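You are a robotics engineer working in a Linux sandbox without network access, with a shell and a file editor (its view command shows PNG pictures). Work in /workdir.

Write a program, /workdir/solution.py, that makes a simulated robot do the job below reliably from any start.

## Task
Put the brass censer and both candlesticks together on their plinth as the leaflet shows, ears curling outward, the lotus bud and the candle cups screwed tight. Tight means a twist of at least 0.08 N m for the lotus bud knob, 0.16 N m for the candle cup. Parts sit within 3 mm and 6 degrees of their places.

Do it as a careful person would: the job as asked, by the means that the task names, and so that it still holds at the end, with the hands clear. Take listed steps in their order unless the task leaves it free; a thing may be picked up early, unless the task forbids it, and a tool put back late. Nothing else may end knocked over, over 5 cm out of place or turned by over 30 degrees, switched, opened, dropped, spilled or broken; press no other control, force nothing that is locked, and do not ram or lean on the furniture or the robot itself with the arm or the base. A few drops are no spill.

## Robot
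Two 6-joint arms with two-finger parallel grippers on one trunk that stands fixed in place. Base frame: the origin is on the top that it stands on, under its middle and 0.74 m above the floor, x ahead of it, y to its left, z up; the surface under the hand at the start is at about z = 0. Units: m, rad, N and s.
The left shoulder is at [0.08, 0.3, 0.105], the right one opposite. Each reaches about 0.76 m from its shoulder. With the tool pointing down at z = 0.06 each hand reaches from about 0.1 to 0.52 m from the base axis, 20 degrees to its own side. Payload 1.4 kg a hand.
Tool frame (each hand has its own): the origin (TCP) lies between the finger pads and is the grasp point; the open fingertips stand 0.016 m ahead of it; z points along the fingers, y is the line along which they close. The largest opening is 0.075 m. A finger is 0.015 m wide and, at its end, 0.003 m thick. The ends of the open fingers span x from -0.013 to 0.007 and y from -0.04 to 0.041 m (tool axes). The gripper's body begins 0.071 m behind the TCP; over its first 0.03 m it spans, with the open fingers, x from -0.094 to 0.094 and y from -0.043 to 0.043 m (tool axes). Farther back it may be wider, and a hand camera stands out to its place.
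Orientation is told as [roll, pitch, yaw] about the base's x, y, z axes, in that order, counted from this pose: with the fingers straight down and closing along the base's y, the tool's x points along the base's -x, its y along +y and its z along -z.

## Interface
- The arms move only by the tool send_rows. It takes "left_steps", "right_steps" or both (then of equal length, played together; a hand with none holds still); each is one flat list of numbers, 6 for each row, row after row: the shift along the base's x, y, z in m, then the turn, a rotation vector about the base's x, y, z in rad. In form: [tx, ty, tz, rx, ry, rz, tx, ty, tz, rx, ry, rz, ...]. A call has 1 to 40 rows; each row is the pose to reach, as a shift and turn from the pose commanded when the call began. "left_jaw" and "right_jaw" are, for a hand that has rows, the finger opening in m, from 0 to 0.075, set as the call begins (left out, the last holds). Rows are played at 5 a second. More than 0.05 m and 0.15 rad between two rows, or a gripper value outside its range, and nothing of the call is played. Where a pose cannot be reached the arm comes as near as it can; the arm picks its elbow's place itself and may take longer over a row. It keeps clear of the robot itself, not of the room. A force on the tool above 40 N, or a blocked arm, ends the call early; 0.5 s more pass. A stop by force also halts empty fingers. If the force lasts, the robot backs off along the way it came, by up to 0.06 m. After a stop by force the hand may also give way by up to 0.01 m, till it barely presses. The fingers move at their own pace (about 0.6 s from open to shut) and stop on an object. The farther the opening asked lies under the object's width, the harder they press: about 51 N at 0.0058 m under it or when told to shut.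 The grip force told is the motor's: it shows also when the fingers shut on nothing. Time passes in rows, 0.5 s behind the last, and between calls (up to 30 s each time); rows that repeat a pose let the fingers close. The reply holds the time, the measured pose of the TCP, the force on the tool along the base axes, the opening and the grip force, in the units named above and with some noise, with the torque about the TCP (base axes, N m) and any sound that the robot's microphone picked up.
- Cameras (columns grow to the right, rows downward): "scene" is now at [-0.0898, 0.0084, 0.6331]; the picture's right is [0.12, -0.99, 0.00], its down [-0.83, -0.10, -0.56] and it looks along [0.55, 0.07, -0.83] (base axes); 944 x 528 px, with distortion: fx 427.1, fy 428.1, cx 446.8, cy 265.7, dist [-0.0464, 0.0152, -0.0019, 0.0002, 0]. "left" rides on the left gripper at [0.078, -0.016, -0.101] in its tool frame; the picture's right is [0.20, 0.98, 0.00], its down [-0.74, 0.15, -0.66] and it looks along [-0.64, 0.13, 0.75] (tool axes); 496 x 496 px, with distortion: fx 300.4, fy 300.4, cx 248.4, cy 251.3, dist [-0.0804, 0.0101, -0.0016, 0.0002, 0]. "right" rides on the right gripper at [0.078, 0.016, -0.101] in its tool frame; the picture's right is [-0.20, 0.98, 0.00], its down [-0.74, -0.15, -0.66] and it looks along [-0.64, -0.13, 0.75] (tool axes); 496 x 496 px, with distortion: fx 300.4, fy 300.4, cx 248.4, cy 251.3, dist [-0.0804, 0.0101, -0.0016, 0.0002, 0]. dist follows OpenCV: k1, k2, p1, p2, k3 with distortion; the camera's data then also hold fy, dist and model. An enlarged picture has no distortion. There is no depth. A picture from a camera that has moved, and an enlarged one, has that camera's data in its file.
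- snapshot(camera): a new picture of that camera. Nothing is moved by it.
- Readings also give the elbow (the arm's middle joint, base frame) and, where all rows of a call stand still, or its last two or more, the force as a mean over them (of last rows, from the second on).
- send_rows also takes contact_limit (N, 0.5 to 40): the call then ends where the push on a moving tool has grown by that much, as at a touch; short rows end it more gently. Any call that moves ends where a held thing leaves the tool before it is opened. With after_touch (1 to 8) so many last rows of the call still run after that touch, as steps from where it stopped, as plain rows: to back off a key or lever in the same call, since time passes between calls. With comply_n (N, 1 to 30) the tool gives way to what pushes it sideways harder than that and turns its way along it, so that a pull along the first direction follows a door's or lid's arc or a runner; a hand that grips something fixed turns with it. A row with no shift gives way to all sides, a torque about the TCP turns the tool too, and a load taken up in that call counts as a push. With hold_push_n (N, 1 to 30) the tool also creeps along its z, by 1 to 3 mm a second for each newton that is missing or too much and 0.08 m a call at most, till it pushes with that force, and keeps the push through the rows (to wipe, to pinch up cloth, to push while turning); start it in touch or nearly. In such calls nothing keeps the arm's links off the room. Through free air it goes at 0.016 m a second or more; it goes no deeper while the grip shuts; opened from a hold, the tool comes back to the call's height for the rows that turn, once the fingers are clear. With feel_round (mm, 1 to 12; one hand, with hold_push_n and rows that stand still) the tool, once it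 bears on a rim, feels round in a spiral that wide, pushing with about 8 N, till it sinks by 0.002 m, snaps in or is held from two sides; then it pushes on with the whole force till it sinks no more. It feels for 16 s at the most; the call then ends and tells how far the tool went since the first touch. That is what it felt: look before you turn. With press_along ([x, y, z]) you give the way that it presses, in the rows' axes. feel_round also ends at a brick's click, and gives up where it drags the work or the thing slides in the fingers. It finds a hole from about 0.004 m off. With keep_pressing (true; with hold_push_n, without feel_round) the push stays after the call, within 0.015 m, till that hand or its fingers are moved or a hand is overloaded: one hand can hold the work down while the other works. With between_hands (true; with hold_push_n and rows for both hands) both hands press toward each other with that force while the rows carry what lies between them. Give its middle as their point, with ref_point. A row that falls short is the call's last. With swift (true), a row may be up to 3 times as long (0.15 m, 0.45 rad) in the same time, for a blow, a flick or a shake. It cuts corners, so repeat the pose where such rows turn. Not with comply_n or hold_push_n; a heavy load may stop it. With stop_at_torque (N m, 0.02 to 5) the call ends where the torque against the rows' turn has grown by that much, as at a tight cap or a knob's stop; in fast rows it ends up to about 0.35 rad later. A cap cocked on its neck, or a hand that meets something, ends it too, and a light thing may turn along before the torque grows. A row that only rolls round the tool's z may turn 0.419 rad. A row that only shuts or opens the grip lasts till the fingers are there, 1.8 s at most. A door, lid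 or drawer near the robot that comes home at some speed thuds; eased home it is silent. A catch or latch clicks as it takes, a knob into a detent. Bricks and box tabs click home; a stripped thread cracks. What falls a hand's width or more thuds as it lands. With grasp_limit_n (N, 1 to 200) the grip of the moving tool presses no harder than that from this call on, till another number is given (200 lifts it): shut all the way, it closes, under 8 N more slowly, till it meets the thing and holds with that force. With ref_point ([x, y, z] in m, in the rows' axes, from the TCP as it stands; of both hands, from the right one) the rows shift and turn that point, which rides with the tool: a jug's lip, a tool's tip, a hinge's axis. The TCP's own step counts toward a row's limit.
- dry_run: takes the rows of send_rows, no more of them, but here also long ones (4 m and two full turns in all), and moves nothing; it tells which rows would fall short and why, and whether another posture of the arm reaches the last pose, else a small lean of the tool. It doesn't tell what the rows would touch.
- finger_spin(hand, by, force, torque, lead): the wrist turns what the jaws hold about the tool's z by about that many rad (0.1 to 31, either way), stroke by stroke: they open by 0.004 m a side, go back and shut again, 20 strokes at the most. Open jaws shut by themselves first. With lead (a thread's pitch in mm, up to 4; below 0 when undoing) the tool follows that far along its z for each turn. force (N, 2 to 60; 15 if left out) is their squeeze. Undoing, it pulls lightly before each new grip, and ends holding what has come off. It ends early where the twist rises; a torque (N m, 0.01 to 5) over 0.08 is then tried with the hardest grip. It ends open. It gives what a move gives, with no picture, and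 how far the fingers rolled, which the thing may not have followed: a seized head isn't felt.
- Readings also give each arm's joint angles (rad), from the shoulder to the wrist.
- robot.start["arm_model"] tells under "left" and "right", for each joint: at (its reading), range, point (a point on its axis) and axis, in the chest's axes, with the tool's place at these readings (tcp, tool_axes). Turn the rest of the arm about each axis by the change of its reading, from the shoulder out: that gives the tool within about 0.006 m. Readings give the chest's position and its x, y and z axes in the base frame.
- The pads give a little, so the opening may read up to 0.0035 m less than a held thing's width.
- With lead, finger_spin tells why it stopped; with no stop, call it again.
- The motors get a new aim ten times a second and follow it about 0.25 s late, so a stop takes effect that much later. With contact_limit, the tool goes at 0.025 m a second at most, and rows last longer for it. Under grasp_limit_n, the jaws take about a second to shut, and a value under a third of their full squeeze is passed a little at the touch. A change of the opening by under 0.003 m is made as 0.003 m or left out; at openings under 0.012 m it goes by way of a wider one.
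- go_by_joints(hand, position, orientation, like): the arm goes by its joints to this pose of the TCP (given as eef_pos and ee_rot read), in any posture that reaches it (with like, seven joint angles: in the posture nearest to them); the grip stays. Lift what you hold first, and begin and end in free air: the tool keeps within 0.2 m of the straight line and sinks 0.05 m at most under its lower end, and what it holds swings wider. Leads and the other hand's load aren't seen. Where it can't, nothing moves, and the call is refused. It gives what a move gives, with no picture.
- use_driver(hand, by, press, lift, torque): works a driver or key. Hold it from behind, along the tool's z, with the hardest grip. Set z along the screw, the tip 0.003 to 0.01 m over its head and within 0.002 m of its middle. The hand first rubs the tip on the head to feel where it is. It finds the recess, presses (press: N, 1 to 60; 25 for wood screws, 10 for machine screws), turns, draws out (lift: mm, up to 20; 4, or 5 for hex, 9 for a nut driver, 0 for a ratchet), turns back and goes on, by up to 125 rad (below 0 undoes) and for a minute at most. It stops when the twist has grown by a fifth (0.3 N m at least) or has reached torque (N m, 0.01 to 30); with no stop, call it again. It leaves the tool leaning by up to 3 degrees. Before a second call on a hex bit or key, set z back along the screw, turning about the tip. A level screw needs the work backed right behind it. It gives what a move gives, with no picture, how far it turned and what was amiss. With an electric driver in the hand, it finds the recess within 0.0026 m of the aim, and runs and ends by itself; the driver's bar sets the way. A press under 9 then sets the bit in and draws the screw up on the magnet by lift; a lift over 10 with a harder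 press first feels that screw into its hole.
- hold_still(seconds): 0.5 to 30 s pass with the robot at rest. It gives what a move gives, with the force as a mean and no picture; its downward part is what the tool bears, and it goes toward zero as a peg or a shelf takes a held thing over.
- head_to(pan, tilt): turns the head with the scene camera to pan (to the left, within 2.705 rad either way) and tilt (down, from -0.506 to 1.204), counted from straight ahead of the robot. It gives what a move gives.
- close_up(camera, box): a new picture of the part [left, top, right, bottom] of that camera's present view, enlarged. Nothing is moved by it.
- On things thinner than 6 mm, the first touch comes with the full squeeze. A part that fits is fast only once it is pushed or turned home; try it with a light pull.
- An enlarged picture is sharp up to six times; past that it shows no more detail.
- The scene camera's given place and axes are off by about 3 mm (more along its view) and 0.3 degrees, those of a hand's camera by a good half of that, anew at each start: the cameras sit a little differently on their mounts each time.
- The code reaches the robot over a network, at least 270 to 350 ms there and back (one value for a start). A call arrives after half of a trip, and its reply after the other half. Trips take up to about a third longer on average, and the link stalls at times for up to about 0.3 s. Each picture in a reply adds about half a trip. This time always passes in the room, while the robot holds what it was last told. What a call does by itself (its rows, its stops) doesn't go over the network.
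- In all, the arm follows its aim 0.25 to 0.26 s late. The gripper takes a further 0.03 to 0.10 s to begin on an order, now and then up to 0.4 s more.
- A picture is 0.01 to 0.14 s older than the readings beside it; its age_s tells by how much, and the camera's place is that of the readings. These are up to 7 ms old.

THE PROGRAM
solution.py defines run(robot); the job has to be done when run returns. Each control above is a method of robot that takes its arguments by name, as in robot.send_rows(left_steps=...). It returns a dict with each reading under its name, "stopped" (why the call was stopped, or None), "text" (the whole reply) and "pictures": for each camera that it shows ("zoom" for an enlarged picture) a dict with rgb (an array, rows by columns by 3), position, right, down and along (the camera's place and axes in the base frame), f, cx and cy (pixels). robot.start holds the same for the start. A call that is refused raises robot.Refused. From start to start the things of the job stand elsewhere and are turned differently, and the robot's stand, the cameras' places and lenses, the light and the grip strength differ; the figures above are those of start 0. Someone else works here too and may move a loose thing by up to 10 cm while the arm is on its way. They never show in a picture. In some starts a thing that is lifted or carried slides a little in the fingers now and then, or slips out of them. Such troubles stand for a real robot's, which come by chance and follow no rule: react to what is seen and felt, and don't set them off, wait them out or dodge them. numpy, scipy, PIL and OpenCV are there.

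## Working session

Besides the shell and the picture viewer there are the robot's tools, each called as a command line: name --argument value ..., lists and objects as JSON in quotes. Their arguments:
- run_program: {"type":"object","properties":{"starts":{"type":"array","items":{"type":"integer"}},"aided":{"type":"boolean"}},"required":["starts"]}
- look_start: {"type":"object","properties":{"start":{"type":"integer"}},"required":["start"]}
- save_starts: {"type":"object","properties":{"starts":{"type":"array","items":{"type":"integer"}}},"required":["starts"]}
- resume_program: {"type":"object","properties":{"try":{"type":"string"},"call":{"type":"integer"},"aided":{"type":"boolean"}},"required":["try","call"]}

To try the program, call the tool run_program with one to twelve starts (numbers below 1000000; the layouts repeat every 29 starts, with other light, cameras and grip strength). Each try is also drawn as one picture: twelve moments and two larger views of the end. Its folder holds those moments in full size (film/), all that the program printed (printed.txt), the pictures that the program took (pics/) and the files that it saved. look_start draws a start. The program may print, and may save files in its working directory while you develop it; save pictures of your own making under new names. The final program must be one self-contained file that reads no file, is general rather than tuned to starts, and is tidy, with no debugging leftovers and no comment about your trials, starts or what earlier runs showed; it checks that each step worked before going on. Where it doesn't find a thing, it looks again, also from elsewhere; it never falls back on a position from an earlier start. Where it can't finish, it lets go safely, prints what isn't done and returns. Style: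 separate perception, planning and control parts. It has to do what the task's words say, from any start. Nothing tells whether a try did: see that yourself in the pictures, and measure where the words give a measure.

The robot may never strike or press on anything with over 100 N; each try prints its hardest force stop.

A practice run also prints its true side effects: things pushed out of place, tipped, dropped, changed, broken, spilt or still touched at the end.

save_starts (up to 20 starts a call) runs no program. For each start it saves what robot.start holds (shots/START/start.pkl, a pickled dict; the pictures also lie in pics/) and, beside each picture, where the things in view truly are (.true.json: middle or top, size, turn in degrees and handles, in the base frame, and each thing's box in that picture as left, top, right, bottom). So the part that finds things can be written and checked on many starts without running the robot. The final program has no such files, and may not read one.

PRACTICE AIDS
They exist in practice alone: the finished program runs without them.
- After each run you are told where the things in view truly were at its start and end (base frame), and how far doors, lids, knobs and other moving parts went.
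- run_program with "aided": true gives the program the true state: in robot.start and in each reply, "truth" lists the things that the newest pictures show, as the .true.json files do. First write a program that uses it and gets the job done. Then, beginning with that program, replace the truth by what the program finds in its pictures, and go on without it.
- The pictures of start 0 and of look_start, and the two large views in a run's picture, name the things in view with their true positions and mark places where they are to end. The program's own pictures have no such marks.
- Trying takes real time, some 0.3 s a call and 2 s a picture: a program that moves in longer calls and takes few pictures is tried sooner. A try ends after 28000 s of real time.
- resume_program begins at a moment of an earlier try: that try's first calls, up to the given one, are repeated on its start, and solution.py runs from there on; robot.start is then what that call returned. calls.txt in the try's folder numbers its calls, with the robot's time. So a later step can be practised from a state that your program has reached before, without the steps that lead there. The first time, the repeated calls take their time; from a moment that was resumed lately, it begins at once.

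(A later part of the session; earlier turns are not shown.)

```bash
cd /workdir && cat src/70_look.py
```

```text
# =============================================================================
# Control: keeping an eye on things
# =============================================================================

class Lookout:
    """Takes pictures and keeps the scene up to date from them.

    puzzles are where brass was seen but no part made out. unseen weighs the places to be searched.
    """

    TOUR = ((0.35, 0.41, 0.23, -0.55, 0.75, -0.3), (0.41, 0.36, 0.24, -0.75, 0.63, 0.65),
            (0.3, 0.33, 0.22, -0.44, 0.78, -0.35), (0.35, 0.29, 0.25, -0.91, 0.78, -0.35),
            (0.36, 0.27, 0.21, -0.48, 0.36, -0.27), (0.37, 0.25, 0.26, -0.35, 0.49, 0.53),
            (0.3, 0.16, 0.22, -0.9, 0.55, 0.24), (0.24, 0.08, 0.21, -0.54, 0.68, -0.71),
            (0.26, 0.06, 0.23, -0.09, 0.73, 0.16), (0.4, 0.02, 0.21, -0.44, 0.52, 0.18),
            (0.42, 0.13, 0.26, 0.23, 0.6, -0.38), (0.36, 0.17, 0.21, 0.1, 0.48, 0.24))
    HEAD_TOUR = (0.4, 0.75), (-0.4, 0.75), (0, 0.6), (0, 0.95)
    HEAD_SEARCH = (0, 1.05), (0.9, 1.0), (-0.9, 1.0)
    LOOKS = 18
    PLACES = np.array([place for place in level_grid((-0.01, 0.64), (-0.81, 0.82), 0.03, 0.03).reshape(-1, 3)
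                       if 0.1 < np.hypot(place[0] - 0.06, abs(place[1]) - 0.3) < 0.6 and norm(place) > 0.1])

    def __init__(self, driver, scene, mover, rng):
        self.driver, self.scene, self.mover, self.rng = driver, scene, mover, rng
        self.puzzles, self.unseen = [], np.ones(len(self.PLACES))

    def blockers(self, without=()):
        bodies = self.scene.things() + self.mover.bodies("left") + self.mover.bodies("right")
        return [body for body in bodies if body not in without]

    # --- Getting to know the robot and the table

    def survey(self):
        """Calibrates the arms and cameras, and finds all things."""
        views = self.calibrate()
        leaflet = find_leaflet(self.driver.rig.landmarks, self.rng)
        self.scene.fixtures += [leaflet] if leaflet else []
        self.search()
        if not self.scene.plinth.part:
            raise Trouble("the plinth is nowhere to be seen")
        self.level(views)
        self.measure_plinth(self.scene.plinth.part)
        self.scene.note_table()

    def calibrate(self):
        """Takes overlapping pictures with all cameras and adjusts the rig to them; returns the views."""
        driver, views = self.driver, []
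        for side, arm in driver.arms.items():
            place = driver.pose(side)[:2, 3]
            driver.swing(side, [arm.backward(tool_pose([*place, *way[:1]], 0, way[1])) for way in ((0.165, 0.15), (0.23, 0.6))])
            driver.relax(side)
            self.mover.travel(side, parked(arm))
        views += [driver.turn_head(*direction) for direction in self.HEAD_TOUR]
        views.append(driver.close_up("scene", np.array([[0.55, 0.25, 0.1], [0.55, -0.25, 0.1]]), 0.05))
        for side, arm in driver.arms.items():
            for x, y, z, heading, tilt, roll in self.TOUR:
                tool = tool_pose([x, y * arm.sign, z], heading * arm.sign, tilt) @ turn(2, roll * arm.sign)
                self.mover.travel(side, arm.backward(tool))
                views.append(driver.snapshot(side))
            self.mover.travel(side, parked(arm))
        fitting = driver.rig.calibrate(views)
        log("cal", fitting)  #D
        if np.median(fitting) < 15:
            raise Trouble("the pictures show too little to calibrate the arms")
        return views

    def level(self, views):
        """Lays the calibrated frame's z = 0 on the table, as the standing parts show it from several sides."""
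        points, spreads, masks = [], [], [past_fingers(view) for view in views]
        for part in [part for part in self.scene.loose if lean_of(part.pose) < DEG]:
            seeing = [view for view, mask in zip(views, masks) if view.inside(pixels := view.pixels(part.box)).all()
                      and mask[tuple(pixels.astype(int).T[::-1])].all()]
            seeing = [views[0]] + sorted(seeing, key=lambda view: -view.scale_at(part.middle))[:4]
            probe = Body(part.shape, part.pose, spread(4, 4, 5, 0.3, 0.3, 3))
            fit_bodies([probe], seeing, self.scene.things([part]), reach=6 * MM)
            if probe.support > SURE - 0.1:
                points.append(probe.pose[:3, 3])
                spreads.append(np.hypot(probe.doubt[2, 2] ** 0.5, 0.4 * MM))
        change = table_plane(np.reshape(points, (-1, 3)), np.array(spreads))
        log("level", mm(difference(change, np.eye(4))), "rest", (apply(change, np.reshape(points, (-1, 3)))[:, 2] / MM).round(1), (np.array(spreads) / MM).round(1))  #D
        self.driver.rig.move_frame(change)
        eye = self.driver.wide_view("scene").eye
        for body in self.scene.things():
            height, ray = body.pose[2, 3] * (lean_of(body.pose) > DEG), apply(change, body.pose[:3, 3]) - eye
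            body.pose = make_pose(body.pose[:3, :3], eye + ray * (height - eye[2]) / ray[2])

    def measure_plinth(self, plinth):
        self.face(plinth.middle, 150)
        views = [self.driver.close_up("scene", apply(plinth.pose, [[x, 0, PLINTH_TOP]]), 0.085) for x in (-0.125, 0, 0.125)]
        plinth.pose, plinth.doubt = standing(*plinth.pose[:2, 3], 0, yaw_of(plinth.pose)), spread(5, 5, 0.15, 0.03, 0.03, 2)
        self.fit([plinth], [view for view in views if view], [self.scene.plinth.part], 9 * MM, "plinth")
        plinth.pose = standing(*plinth.pose[:2, 3], 0, yaw_of(plinth.pose))

    # --- Finding things

    def search(self):
        """Looks until all is found: from the head, and then with an arm posed to show what was hidden."""
        boards = [body for body in self.scene.fixtures if body.shape.look == "paper"]
        self.unseen[:] = ~hidden(self.driver.wide_view("scene").eye, self.PLACES, boards)
        for side in SIDES:
            self.mover.park(side)
        for attempt in range(self.LOOKS):
            if self.scene.plinth.part and not self.scene.missing():
                break
            if attempt < len(self.HEAD_SEARCH):
                self.scan(self.driver.turn_head(*self.HEAD_SEARCH[attempt]))
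            elif attempt == len(self.HEAD_SEARCH):
                self.check_seats()
            else:
                with contextlib.suppress(Trouble):
                    self.look_from_elsewhere()

    def look_from_elsewhere(self):
        driver, lookouts = self.driver, {}
        for side, arm in driver.arms.items():
            own = (self.PLACES[:, 1] * arm.sign > -0.05) & (self.unseen > 0.02 * self.unseen.max())
            if own.any():
                lookouts[side] = best_lookout(arm, driver.wide_view(side), driver.rig.mounts[side],
                                              driver.wide_view("scene").eye, self.PLACES[own], self.unseen[own],
                                              self.scene, self.rng)
        side = max(lookouts, key=lambda side: lookouts[side][0])
        log("  lookout", side, round(lookouts[side][0], 1), "of", self.unseen.sum().round(1), lookouts[side][2].round(2))  #D
        self.mover.park(OTHER[side])
        self.mover.travel(side, lookouts[side][1], WIDE_OPEN)
        self.review(side, lookouts[side][2], 200)

    def review(self, side, point, border=130):
        """Looks around a point from the head and from a hand. Returns whether anything has changed."""
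        view = self.face(point, border) or self.driver.snapshot("scene")
        return self.scan(view) | self.scan(self.driver.snapshot(side))

    def scan(self, view):
        """Forgets the parts that a wide view shows to be gone, and notes new ones. Returns whether there were any."""
        scene = self.scene
        if not scene.plinth.part:
            scene.plinth.part = find_plinth(view, self.blockers())
        before = [part for part in scene.things() if part.shape.holds]
        shares = dict(zip(before, brass_shown(view, before, self.blockers(before))))
        log("  scan", view.camera, [(p.shape.name[-4:], round(float(a), 2), round(float(b), 2), round(float(c), 2)) for p, (a, b, c) in shares.items() if a > 0.3 and b < 0.75])  #D
        keep("scan", view, bodies=[(b.shape.name, b.pose) for b in scene.things()], qs=dict(self.driver.q))  #D
        for part, (shown, _, bare) in shares.items():
            if shown > 0.35 and bare > 0.5 and (view.camera == "scene" or well_seen(view, part.middle[None], [])[0]):
                scene.forget(part)
        if scene.missing():
            self.unseen[well_seen(view, self.PLACES, self.blockers(scene.things()))] *= 0.15
            self.unseen[well_seen(view, self.PLACES, self.blockers())] *= 0.3
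        tried = [] if scene.missing() else list(self.puzzles)
        while blobs := [(place, radius) for place, radius in brass_blobs(view, self.blockers())
                        if all(norm(place - other) > 0.012 for other in tried)]:
            tried.append(blobs[0][0])
            part = self.examine(view.camera, *blobs[0])
            if not part:
                self.note_puzzle(blobs[0][0])
                continue
            scene.loose.append(part)
            scene.fixtures += post_under(part)
            if scene.shortage(part.shape) < 0:
                twins = [twin for twin in scene.loose if twin.shape is part.shape]
                unseen = [twin for twin in twins if twin in shares and shares[twin][0] <= 0.35]
                for twin in unseen or [min(twins, key=lambda twin: twin.support)]:
                    scene.forget(twin)
        return set(before) != {part for part in scene.things() if part.shape.holds}

    def note_puzzle(self, place):
        if all(norm(place - other) > 0.02 for other in self.puzzles):
            self.unseen[norm(self.PLACES - place) < 0.04] += 3
        self.puzzles.append(place)

    def examine(self, camera, place, radius):
        """The part that a patch of brass is: standing as usual, or else a missing one that has fallen."""
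        view, known, plinth = self.driver.close_up(camera, place[None], radius + 0.035), self.blockers(), self.scene.plinth.part
        if view is None:
            return None
        part = identify(view, place, radius, [(shape, rest) for shape in PARTS for rest in usual_rests(shape)], known)
        if not part and self.scene.table is not None:
            on_plinth = plinth.shape.distance(apply(inverse(plinth.pose), place[None]))[0] < 0.01
            part = identify(view, place, radius, [(shape, shift(z=height) @ rest) for shape in self.scene.missing()
                                                  for rest in shape.rests for height in (0, PLINTH_TOP)[:1 + on_plinth]], known)
        log("  blob", camera, place.round(3), round(radius, 3), part and (part.shape.name, part.pose[:3, 3].round(4), round(part.support, 2), round(lean_of(part.pose) / DEG)))  #D
        keep("blob", view, place=place, radius=radius, bodies=[(b.shape.name, b.pose) for b in self.scene.things()], qs=dict(self.driver.q), post=[(part.shape.name, part.pose)] if part else [])  #D
        return part

    def check_plinth(self):
        """Finds the plinth anew; if it has been moved, all that is on it goes along."""
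        known = self.scene.plinth.part
        found = find_plinth(self.face(known.middle, 150) or self.driver.snapshot("scene"), self.blockers([known]))
        if found:
            offset = inverse(known.pose) @ found.pose
            found.pose = found.pose @ turn(2, np.pi * (offset[0, 0] < 0))
            self.measure_plinth(found)
            if found.support > LIKELY and norm(difference(found.pose, known.pose) * [1, 1, 0, 0, 0, 0.15]) > 3 * MM:
                self.scene.carry(self.scene.plinth, found.pose @ inverse(known.pose))

    def check_seats(self):
        """Looks whether missing parts are in or on their seats."""
        for seat in self.scene.seats if self.scene.table is not None else ():
            if not seat.part and seat.base.part and self.scene.shortage(seat.shape) > 0:
                heights = {0.0, seat.thread, min(seat.entry, 0.02)}
                parts = [Body(seat.shape, seat.raised(height), spread(3, 3, 1.5, 4, 4, 4)) for height in heights]
                views = self.zooms(np.concatenate([part.box for part in parts]))
                for part in parts:
                    self.fit([part], views, tag="seat")
                part = max(parts, key=lambda part: part.support)
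                if part.support > SURE and brass_shown(views[0], [part], [])[0][1] > 0.7:
                    self.settle(seat, part)

    def settle(self, seat, part):
        """Notes a part as seated if it is, and else as loose."""
        self.scene.forget(part)
        self.scene.fill(seat if seat.base and seat.takes(part) else Seat(part.shape), part)

    # --- Measuring things

    def face(self, point, border=70):
        """Turns the head to a point unless that is well in view; returns the new view, if any."""
        view = self.driver.wide_view("scene")
        if view.inside(view.pixels(point), border):
            return None
        way = point - view.eye
        return self.driver.turn_head(np.arctan2(way[1], way[0]), min(1.2, np.arctan2(-way[2], norm(way[:2]))))

    def zooms(self, points):
        """Enlarged pictures of points, from the head and from each hand that has them before its camera."""
        middle = points.mean(0)
        self.face(middle)
        cameras = [side for side in SIDES if norm(self.driver.pose(side)[:3, 3] - middle) < 0.6]
        views = [self.driver.close_up(camera, points, 0.009) for camera in ["scene", *cameras]]
        return [view for view in views if view]

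    def watch(self, seat, part, side, tools):
        """Poses the idle arm to show a part at its seat from the side, clear of the other at all its tool poses."""
        driver, idle, arm = self.driver, OTHER[side], self.driver.arms[side]
        busy = [robot_bodies(side, arm.frames(q, arm.true_links), driver.width(side))
                for q in [*arm.solve(np.array(tools)), driver.q[side]] if np.isfinite(q).all()]
        guide, members = self.guide(seat)
        posture = best_watch(driver.arms[idle], driver.wide_view(idle), driver.rig.mounts[idle], driver.width(idle),
                             [part, guide], self.scene.things([seat.part, *members]),
                             apply(tools[0], driver.rig.mounts[side][:3, 3]), busy, self.scene.floor(), self.rng)
        log("  watch", idle, None if posture is None else (driver.arms[idle].forward(posture)[:3, 3] - seat.pose[:3, 3]).round(2))  #D
        if posture is not None:
            with contextlib.suppress(Trouble):
                self.mover.travel(idle, posture)

    def fit(self, bodies, views, without=(), reach=4 * MM, tag=""):
        prior = [(b.shape if b.shape.name == "stack" else b.shape.name, b.pose, b.doubt) for b in bodies]  #D
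        fitted = fit_bodies(bodies, views, self.blockers([*bodies, *without]), reach)
        log_fit(self, tag, bodies, views, fitted, prior, without, reach)  #D
        return fitted

    def locate(self, part):
        """Measures a loose part, and with it the hand that is about to take it."""
        upright = lean_of(part.pose) < 1.5 * DEG and abs(part.pose[2, 3]) < 3 * MM
        tilt = 0.2 if upright else 2 if part.shape is EAR else 5
        part.doubt = spread(3, 3, 0.5 if upright else 1.2, tilt, tilt, 4)
        views = self.fit([part], self.zooms(part.box), reach=9 * MM, tag="locate")
        if part.support < LIKELY:
            self.scene.forget(part)
            raise Trouble(f"the {part.shape.name} is not where it was")
        self.driver.adopt(views)

    def guide(self, seat):
        """What a seat is on, as one body with its origin at the seat's mouth, and the parts that this is made of."""
        on_plinth = seat.base is self.scene.plinth
        parts = [seat.base.part] if on_plinth else [p for p in self.scene.stack(seat.base) if p is not seat.part]
        guide = merged(parts, seat.raised(seat.entry))
        guide.doubt = spread(0.6, 0.6, 0.15, 0.03, 0.03, 0.15) if on_plinth else spread(1, 1, 0.2, 0.1, 0.1, 1)
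        return guide, parts

    def around(self, seat):
        """Points around the mouth of a seat; on the plinth they take in an end of it."""
        length, width = {STAND: (0.175, 0.05), FOOT: (0.05, 0.05)}.get(seat.shape, (0.03, 0.03))
        return apply(seat.raised(seat.entry - 0.02), [(x, y, 0) for x in (-length, length) for y in (-width, width)])

    def measure_grip(self, seat=None):
        """Measures how the gripped part sits in the hand, and with it the seat that it is near.

        It is taken to sit as before, unless it fits the pictures clearly better as having slid or
        swung. Away from a seat, pictures that show nothing clear leave it as it was.
        """
        grip = self.scene.grip
        part, tool = grip.part, self.driver.pose(grip.side)
        part.pose = tool @ grip.pose
        views = self.zooms(np.r_[part.box, self.around(seat)] if seat else part.box)
        guide, members = self.guide(seat) if seat else (None, [])
        fits = []
        for body in grip_guesses(grip, tool):
            bodies = [body] + ([copy.copy(guide)] if seat else [])
            fitted = self.fit(bodies, views, [part] + members, tag="grip")
            fits.append(((body.borne_out - 0.4).sum() * (1 if fits else 1.15) + 2 * (not fits), bodies, fitted))
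            merit, bodies, fitted = best = max(fits, key=lambda fit: fit[0])
            if merit > 12 and bodies[0].support > (SURE + 0.03 if len(fits) > 4 else SURE if best is fits[0] else 1):
                break
        if merit < 9 or bodies[0].borne_out.mean() < LIKELY + 0.08:
            if seat:
                raise Trouble(f"the {part.shape.name} cannot be made out in the hand")
            return
        self.driver.adopt(fitted)
        part.pose = bodies[0].pose
        grip.pose = inverse(self.driver.pose(grip.side)) @ part.pose
        self.driver.load_point[grip.side] = apply(grip.pose, part.shape.centre)
        if best is not fits[0] or merit > grip.anchored_by:
            grip.anchor, grip.anchored_by = grip.pose, merit
        if seat:
            self.note_guide(seat, bodies[1])

    def block_hangs(self, grip):
        """Whether the tenon of a lifted ear is seen to be still in wood."""
        tenon = Body(TENON, self.driver.pose(grip.side) @ grip.pose)
        hands = [body for body in self.blockers() if body.shape.look == "robot"]
        shares = np.array([brass_shown(view, [tenon], hands)[0] for view in self.zooms(tenon.box)])
        log("  tenon", shares.round(2).tolist())  #D
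        return shares[:, 0] @ shares[:, 2] > 0.6 * max(shares[:, 0].sum(), 0.3)

    def sight_offered(self, side):
        """The gripped part as the other hand sees it."""
        part = self.scene.grip.part
        probe = Body(part.shape, part.pose, spread(1.5, 1.5, 1.5, 0.5, 0.5, 0.5))
        view = self.driver.close_up(side, part.box, 0.009)
        views = self.fit([probe], [view] if view else [], [part], 6 * MM, "offered")
        if probe.support < LIKELY:
            raise Trouble(f"the {side} hand does not see the {part.shape.name}")
        self.driver.adopt(views)
        return probe

    def note_guide(self, seat, guide):
        """Shifts and turns what a seat is on to where it was seen."""
        if guide.support < LIKELY - 0.15:
            raise Trouble(f"the {seat.base.shape.name} is not where it was")
        mouth = seat.raised(seat.entry)
        self.scene.carry(seat.base, standing(*guide.pose[:2, 3], mouth[2, 3], yaw_of(guide.pose)) @ inverse(mouth))

    def inspect(self, seat):
        """Measures how a part sits in its seat: as it should, unless another pose fits the pictures clearly better."""
        part = seat.part
        guide, members = self.guide(seat)
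        views = self.zooms(np.r_[part.box, self.around(seat)])
        tilt = 0.2 if seat.base is self.scene.plinth else 1.0
        tries = []
        for doubt in spread(1, 1, 1.5 if seat.twist else 0.3, tilt, tilt, 2), spread(2, 2, 2, 2, 2, 3):
            bodies = [Body(part.shape, part.pose, doubt), copy.copy(guide)]
            tries.append((bodies, self.fit(bodies, views, [part] + members, tag="inspect")))
        (probe, guide), views = max(tries, key=lambda fit: fit[0][0].support + 0.04 * (fit is tries[0]))
        if probe.support < LIKELY + 0.03:
            self.scene.forget(part)
            raise Trouble(f"the {part.shape.name} is not seen in its seat")
        self.note_guide(seat, guide)
        self.driver.adopt(views)
        part.pose = probe.pose
        log("  SEAT", part.shape.name, (np.array(seat.error(part)) / [MM, MM, DEG]).round(1), round(lean_of(part.pose) / DEG, 1))  #D
        self.settle(seat, part)
        if not seat.part:
            raise Trouble(f"the {part.shape.name} does not sit right")
```

```bash
cd /workdir && cat src/75_hands.py
```

```text
# =============================================================================
# Control: taking, seating and screwing
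# =============================================================================

class Hands:
    """The work at the parts. engaged tells which hands are at one, with the hold that each uses."""

    STAND_OFF = 0.12
    LIGHT_PRESS, FIRM_PRESS = 3.0, 16.0
    TAPS = np.array([(0, 0), (0, 0), (1.4, 0), (-1.4, 0), (0, 1.4), (0, -1.4)])

    def __init__(self, driver, scene, mover, lookout, planner):
        self.driver, self.scene, self.mover, self.lookout, self.planner = driver, scene, mover, lookout, planner
        self.engaged, self.free_height = {}, None

    def glide(self, side, pose, *arguments, **options):
        self.mover.check(side, self.driver.glide(side, pose, *arguments, **options))

    def approach(self, side, tool, jaw=None):
        """Takes a hand to a pose, and looks from a way off whether things still stand as known."""
        arm = self.driver.arms[side]
        route = self.mover.route(side, arm.solve(tool, 0.0, self.driver.payload[side]), jaw or 0.0)
        far = np.flatnonzero(norm(arm.forward(route)[:, :3, 3] - tool[:3, 3]) > self.STAND_OFF)
        pause = min(far[-1] + 1, len(route) - 1) if len(far) else 0
        if pause:
            self.mover.follow(side, route[:pause], jaw and min(jaw, self.driver.width(side)))
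        if self.lookout.review(side, tool[:3, 3]):
            raise Trouble("things have been moved")
        self.mover.follow(side, route[pause:], jaw)

    def enter(self, grasp, tool):
        """Brings the open fingers around a part from in front of it."""
        side = grasp.side
        if norm(apply(inverse(tool), self.driver.pose(side)[:3, 3])[:2]) > 5 * MM:
            self.glide(side, self.mover.backed_off(side, tool))
        self.engaged[side] = grasp.hold
        self.glide(side, tool @ shift(z=-12 * MM))
        self.glide(side, tool, 0.006)

    def check_width(self, side, hold, name):
        log("  shut", self.driver.width(side), self.driver.readings[side + "_gripper_force"])  #D
        if abs(self.driver.width(side) + MM - hold.width) > 4.5 * MM:
            raise Trouble(f"the fingers have not shut on the {name}")

    def shut_on(self, part, grasp):
        """Grips a measured part; returns the grip."""
        side, tool = grasp.side, part.pose @ grasp.pose
        self.enter(grasp, tool)
        log("  at grasp", mm(difference(self.driver.pose(side), tool)))  #D
        pose = inverse(self.driver.pose(side)) @ part.pose
        self.mover.check(side, self.driver.set_jaw(side, 0.0))
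        self.check_width(side, grasp.hold, part.shape.name)
        pose[1, 3] -= apply(pose, grasp.hold.point)[1]
        self.driver.load_point[side] = apply(pose, part.shape.centre)
        return Grip(side, part, grasp.hold, pose)

    def open_and_leave(self, side):
        """Takes all force off a part, opens the fingers, and backs off along them."""
        here, hold = self.driver.pose(side), self.engaged.pop(side)
        self.driver.trim[side] = np.zeros(6)
        self.driver.glide(side, here, learn=False, payload=0.0)
        self.driver.set_jaw(side, hold.opening)
        self.glide(side, self.mover.backed_off(side, here), learn=False)

    def get_clear(self):
        """Takes the hands away from the parts that they are at; a gripped part is lifted free."""
        for side in list(self.engaged):
            if self.mover.grip(side):
                here = self.driver.pose(side)
                del self.engaged[side]
                self.glide(side, shift(z=max(self.free_height - here[2, 3], 0)) @ here, 0.006,
                           payload=self.scene.grip.part.shape.mass)
            else:
                self.open_and_leave(side)

    def take(self, move):
        """Picks a loose part up."""
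        part, grasp, side = move.part, move.grasp, move.grasp.side
        self.mover.park(OTHER[side])
        with self.planner.trying(side, part.pose @ grasp.pose):
            self.approach(side, self.mover.backed_off(side, part.pose @ grasp.pose), grasp.hold.opening)
            self.lookout.locate(part)
            spot, tool = self.planner.source(part), part.pose @ grasp.pose
            if not np.isfinite(spot.costs(self.driver.arms[side], grasp.hold, tool[None], strict=0.2)[0]):
                raise Trouble(f"the {part.shape.name} needs another grasp")
            if not self.driver.can_reach(side, [tool, shift(z=spot.rise) @ tool]):
                raise Trouble(f"the {side} hand does not get at the {part.shape.name} this way")
            grip = self.shut_on(part, grasp)
            self.scene.forget(part)
            part.times_taken += 1
            self.scene.grip, self.free_height = grip, tool[2, 3] + spot.rise
            self.glide(side, shift(z=spot.rise) @ tool, 0.008, payload=part.shape.mass)
            if spot.snug:
                self.shed_block(grip, spot, tool)
            del self.engaged[side]
        log("  lifted", mm(difference(self.driver.pose(side), shift(z=spot.rise) @ tool)), self.driver.width(side))  #D
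        self.lookout.measure_grip()

    def shed_block(self, grip, spot, tool):
        """If the light block has come up with an ear, sets it down again and rocks the ear out of it."""
        side, mouth = grip.side, standing(*spot.pose[:2, 3], EAR_POST.high[2] / 2, yaw_of(spot.pose))
        for rocking in 3 * DEG, 6 * DEG, None:
            if not self.lookout.block_hangs(grip):
                return
            self.glide(side, tool, 0.006, learn=False)
            if rocking:
                heights = np.arange(0, 0.024, 0.0008)
                angles = rocking * np.sin(heights / 0.0008 * np.pi / 3)
                lifts = np.array([shift(z=height) for height in heights])
                poses = lifts @ mouth @ turn(0, angles) @ turn(1, angles / 2) @ inverse(mouth) @ tool
                arm = self.driver.arms[side]
                self.mover.check(side, self.driver.trace(side, poses[arm.margin(arm.solve(poses)) > 0]))
                self.glide(side, shift(z=spot.rise) @ tool, 0.008)
        grip.part.pose = spot.pose
        self.scene.fill(Seat(EAR), grip.part)
        raise Trouble("the ear sticks in its block")

    def hand_over(self, handover):
        """Passes the gripped part to the other hand."""
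        giver, taking, part = self.scene.grip.side, handover.taking, self.scene.grip.part
        self.mover.park(taking.side)
        self.mover.travel(giver, self.driver.arms[giver].solve(handover.tool))
        self.lookout.measure_grip()
        before = self.driver.arms[taking.side].solve(part.pose @ taking.pose @ shift(z=-BACK_OFF))
        self.mover.travel(taking.side, before, taking.hold.opening)
        probe = self.lookout.sight_offered(taking.side)
        grip = self.shut_on(probe, taking)
        self.engaged[giver], grip.part = self.scene.grip.hold, part
        self.scene.grip = grip
        del self.engaged[taking.side]
        self.glide(taking.side, self.driver.pose(taking.side), learn=False, payload=part.shape.mass)
        self.open_and_leave(giver)
        self.lookout.measure_grip()

    def put(self, seat, spin, sweep):
        """Brings the gripped part to a seat, lowers it home, and lets it go."""
        grip, side = self.scene.grip, self.scene.grip.side
        arm = self.driver.arms[side]

        def tool(height, aside=(0, 0)):
            return seat.raised(height) @ shift(*aside) @ turn(2, spin) @ inverse(grip.pose)

        arrivals = np.array([tool(seat.entry + height) for height in (26 * MM, 20 * MM, 14 * MM, HOVER)])
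        self.mover.park(OTHER[side])
        q = arm.solve(arrivals)
        roomy = (arm.margin(q) > JOINT_MARGIN) & (self.mover.gaps(side, np.nan_to_num(q)) > LEAST_GAP)
        self.approach(side, arrivals[np.argmax(roomy) if roomy.any() else -1])
        if seat.base:
            ways = [tool(seat.entry + 3 * MM), tool(0), tool(0) @ shift(z=-BACK_OFF)]
            ways += [seat.pose @ turn(2, spin - share * sweep) @ inverse(grip.pose) for share in (0.5, 1) if seat.twist]
            self.lookout.watch(seat, Body(seat.shape, ways[0] @ grip.pose), side, ways)
        self.lookout.measure_grip(seat if seat.base else None)
        if not np.isfinite(self.planner.target(seat).costs(arm, grip.hold, tool(0)[None], strict=0.2)[0]):
            raise Trouble(f"the {seat.shape.name} has shifted in the fingers")
        self.engaged[side], self.free_height = grip.hold, tool(seat.entry + HOVER)[2, 3]
        for aside in self.TAPS * seat.play:
            if seat.base:
                self.line_up(seat, functools.partial(tool, aside=aside))
            if self.lower(seat, functools.partial(tool, aside=aside)):
                break
            self.glide(side, tool(seat.entry + 5 * MM), 0.006, learn=False, payload=seat.shape.mass)
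        else:
            raise Trouble(f"the {seat.shape.name} does not go into its seat")
        grip.part.pose = self.driver.pose(side) @ grip.pose
        self.scene.fill(seat, grip.part)
        seat.tight = False
        if seat.twist:
            self.turn(seat, Grasp(side, grip.hold, inverse(grip.pose)), spin, spin - sweep, self.LIGHT_PRESS)
        self.open_and_leave(side)
        if seat.base:
            self.lookout.inspect(seat)
        else:
            self.lookout.locate(grip.part)

    def line_up(self, seat, tool):
        """Holds the gripped part just over its seat, until the pictures show it in line."""
        grip, side = self.scene.grip, self.scene.grip.side

        def miss():
            return difference(self.driver.pose(side) @ grip.pose, tool(seat.entry) @ grip.pose)

        self.glide(side, tool(seat.entry + 6 * MM), 0.004)
        for _ in range(4):
            for height in (4 * MM, 2.5 * MM, 2.5 * MM, 2.5 * MM, 2.5 * MM):
                if miss()[2] < 4.5 * MM and norm(miss()[:2]) < 0.75 * seat.play:
                    break
                self.glide(side, tool(seat.entry + height), 0.004)
                log("   settle", mm(miss()))  #D
            self.lookout.measure_grip(seat)
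            log("  miss", mm(miss()), self.driver.width(side))  #D
            if norm(miss()[:2]) < seat.play and norm(miss()[3:]) < 1.5 * DEG:
                return

    def lower(self, seat, tool):
        """Lowers the gripped part. Returns whether it went home, or onto its thread."""
        grip, side = self.scene.grip, self.scene.grip.side

        def height():
            return (self.driver.pose(side) @ grip.pose)[2, 3] - seat.pose[2, 3]

        for stage in np.arange(seat.entry - 7 * MM, 5 * MM, -30 * MM):
            self.glide(side, tool(stage), 0.003 if stage > seat.entry - 0.01 else 0.006, learn=False)
            log("  down", round(stage / MM), mm(difference(self.driver.pose(side), tool(stage))))  #D
            if height() > stage + 4.5 * MM:
                return False
        self.glide(side, tool(seat.thread - 2 * MM), 0.004, learn=False, payload=-0.1, late=True)
        log("  home", mm(difference(self.driver.pose(side), tool(seat.thread))), self.driver.readings[side + "_wrist_force"])  #D
        if not seat.base or seat.entry > 20 * MM:
            return not seat.base or -5 * MM < height() < 3.2 * MM
        self.lookout.measure_grip(seat)
        log("  depth", (np.array(seat.error(grip.part)) / [MM, MM, DEG]).round(1), round(lean_of(grip.part.pose) / DEG, 1))  #D
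        corners = apply(inverse(seat.pose) @ grip.part.pose, seat.shape.corners[seat.shape.corners[:, 2] == 0])
        return height() < seat.thread + 1.1 * MM if seat.thread else corners[:, 2].max() < seat.entry - 2 * MM

    def stroke_poses(self, seat, grasp, azimuths):
        return seat.raised(seat.error(seat.part)[1]) @ turn(2, azimuths) @ grasp.pose

    def turn(self, seat, grasp, begin, end, press, limit=None):
        """Shuts on a screwed part and turns it clockwise, pressing down.

        With a limit (N m) the turn ends where the twist reaches it. Returns whether it did.
        """
        side, load = grasp.side, -press / GRAVITY
        self.driver.load_point[side] = apply(inverse(grasp.pose), grasp.hold.point)
        start = self.stroke_poses(seat, grasp, np.full(6, begin))
        loads = np.interp(range(6), (2, 5), (self.driver.payload[side], load))
        self.mover.check(side, self.driver.trace(side, start, loads, jaw=0.0))
        self.check_width(side, grasp.hold, seat.shape.name)
        azimuths = np.linspace(begin, end, int((begin - end) / (0.05 if limit else 0.125)) + 2)[1:]
        stopped = self.driver.trace(side, self.stroke_poses(seat, grasp, azimuths), stop_at_torque=limit or 0.7)
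        local = inverse(seat.pose) @ self.driver.pose(side) @ inverse(grasp.pose)
        log("  turn", press, limit, round(begin / DEG), round(end / DEG), round(wrap(yaw_of(local) - end) / DEG), (local[:3, 3] / MM).round(1), round(lean_of(local) / DEG, 1), stopped, self.driver.readings[side + "_wrist_force"], self.driver.readings[side + "_moment"], self.driver.width(side))  #D
        turned = wrap(begin - yaw_of(local))
        sunk = min(max(turned, 0) / (2 * np.pi) * PITCH, max(seat.error(seat.part)[1], 0))
        seat.part.pose = seat.part.pose @ shift(z=-sunk)
        if stopped and not (limit and "torque" in stopped):
            self.mover.check(side, stopped)
        return bool(stopped) and turned < 25 * DEG

    def come_round(self, seat, stroke, azimuth):
        """Lets a screwed part go, and takes the open hand around it to an azimuth."""
        grasp, side = stroke.grasp, stroke.grasp.side
        middle = (stroke.begin + stroke.end) / 2
        now = middle + wrap(yaw_of(inverse(seat.pose) @ self.driver.pose(side) @ inverse(grasp.pose)) - middle)
        if self.driver.payload[side]:
            loads = np.linspace(self.driver.payload[side], 0, 3)[1:]
            self.mover.check(side, self.driver.trace(side, self.stroke_poses(seat, grasp, np.full(2, now)), loads))
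        azimuths = np.r_[[now] * 3, np.linspace(now, azimuth, int(abs(azimuth - now) / 0.13) + 2)[1:], azimuth]
        self.mover.check(side, self.driver.trace(side, self.stroke_poses(seat, grasp, azimuths), jaw=grasp.hold.opening))

    @contextlib.contextmanager
    def around(self, seat, press, longest):
        """Keeps open fingers around a screwed part for a while; gives the stroke that they are to make."""
        stroke = self.planner.stroke(seat, press, longest)
        if stroke is None:
            raise Trouble(f"no hand can turn the {seat.shape.name}")
        grasp, side = stroke.grasp, stroke.grasp.side
        log("STROKE", side, press, round(np.arccos(-grasp.pose[2, 2]) / DEG), (np.array([stroke.entry, stroke.begin, stroke.end]) / DEG).round(), round(stroke.cost, 1))  #D
        self.mover.park(OTHER[side])
        tools = self.stroke_poses(seat, grasp, np.r_[stroke.entry, np.linspace(stroke.begin, stroke.end, 4)])
        with self.planner.trying(side, tools[0]):
            self.approach(side, self.mover.backed_off(side, tools[0]), grasp.hold.opening)
            self.lookout.watch(seat, seat.part, side, tools)
            self.lookout.inspect(seat)
            self.enter(grasp, self.stroke_poses(seat, grasp, stroke.entry))
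            yield stroke
            self.come_round(seat, stroke, stroke.entry)
            self.open_and_leave(side)

    def run_down(self, seat):
        """Screws a part down lightly, until it is seen to sit on its base."""
        with self.around(seat, self.LIGHT_PRESS, 10) as stroke:
            each, idle = (stroke.begin - stroke.end) / (2 * np.pi) * PITCH, 0
            while (height := seat.error(seat.part)[1]) > 0.5 * MM and idle < 2:
                count = int(min(6, np.ceil(height / each)))
                for _ in range(count):
                    self.come_round(seat, stroke, stroke.begin)
                    self.turn(seat, stroke.grasp, stroke.begin, stroke.end, self.LIGHT_PRESS * (1 + idle))
                self.come_round(seat, stroke, stroke.entry)
                self.lookout.inspect(seat)
                idle += height - seat.error(seat.part)[1] < 0.3 * count * each
        if height > seat.thread - MM:
            self.scene.fill(Seat(seat.shape), seat.part)
        if height > 1.5 * MM:
            raise Trouble(f"the {seat.shape.name} does not screw down")

    def tighten(self, seat):
        """Screws a part home, pressing so that what it sits on bears the twist, until that is felt twice."""
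        if seat.error(seat.part)[1] > 0.8 * MM:
            self.run_down(seat)
        felt = 0
        with self.around(seat, self.FIRM_PRESS, 5) as stroke:
            for _ in range(12):
                self.come_round(seat, stroke, stroke.begin)
                held = self.turn(seat, stroke.grasp, stroke.begin, stroke.end, self.FIRM_PRESS, 1.3 * seat.twist)
                felt = felt + 1 if held else max(felt - 0.5, 0)
                if felt >= 2:
                    self.come_round(seat, stroke, stroke.begin)
                    self.turn(seat, stroke.grasp, stroke.begin, stroke.end, self.FIRM_PRESS, 2.2 * seat.twist)
                    break
        self.lookout.inspect(seat)
        seat.tight = felt >= 2 and seat.error(seat.part)[1] < 1.2 * MM
        if not seat.tight:
            raise Trouble(f"the {seat.shape.name} is not felt to be tight")
```

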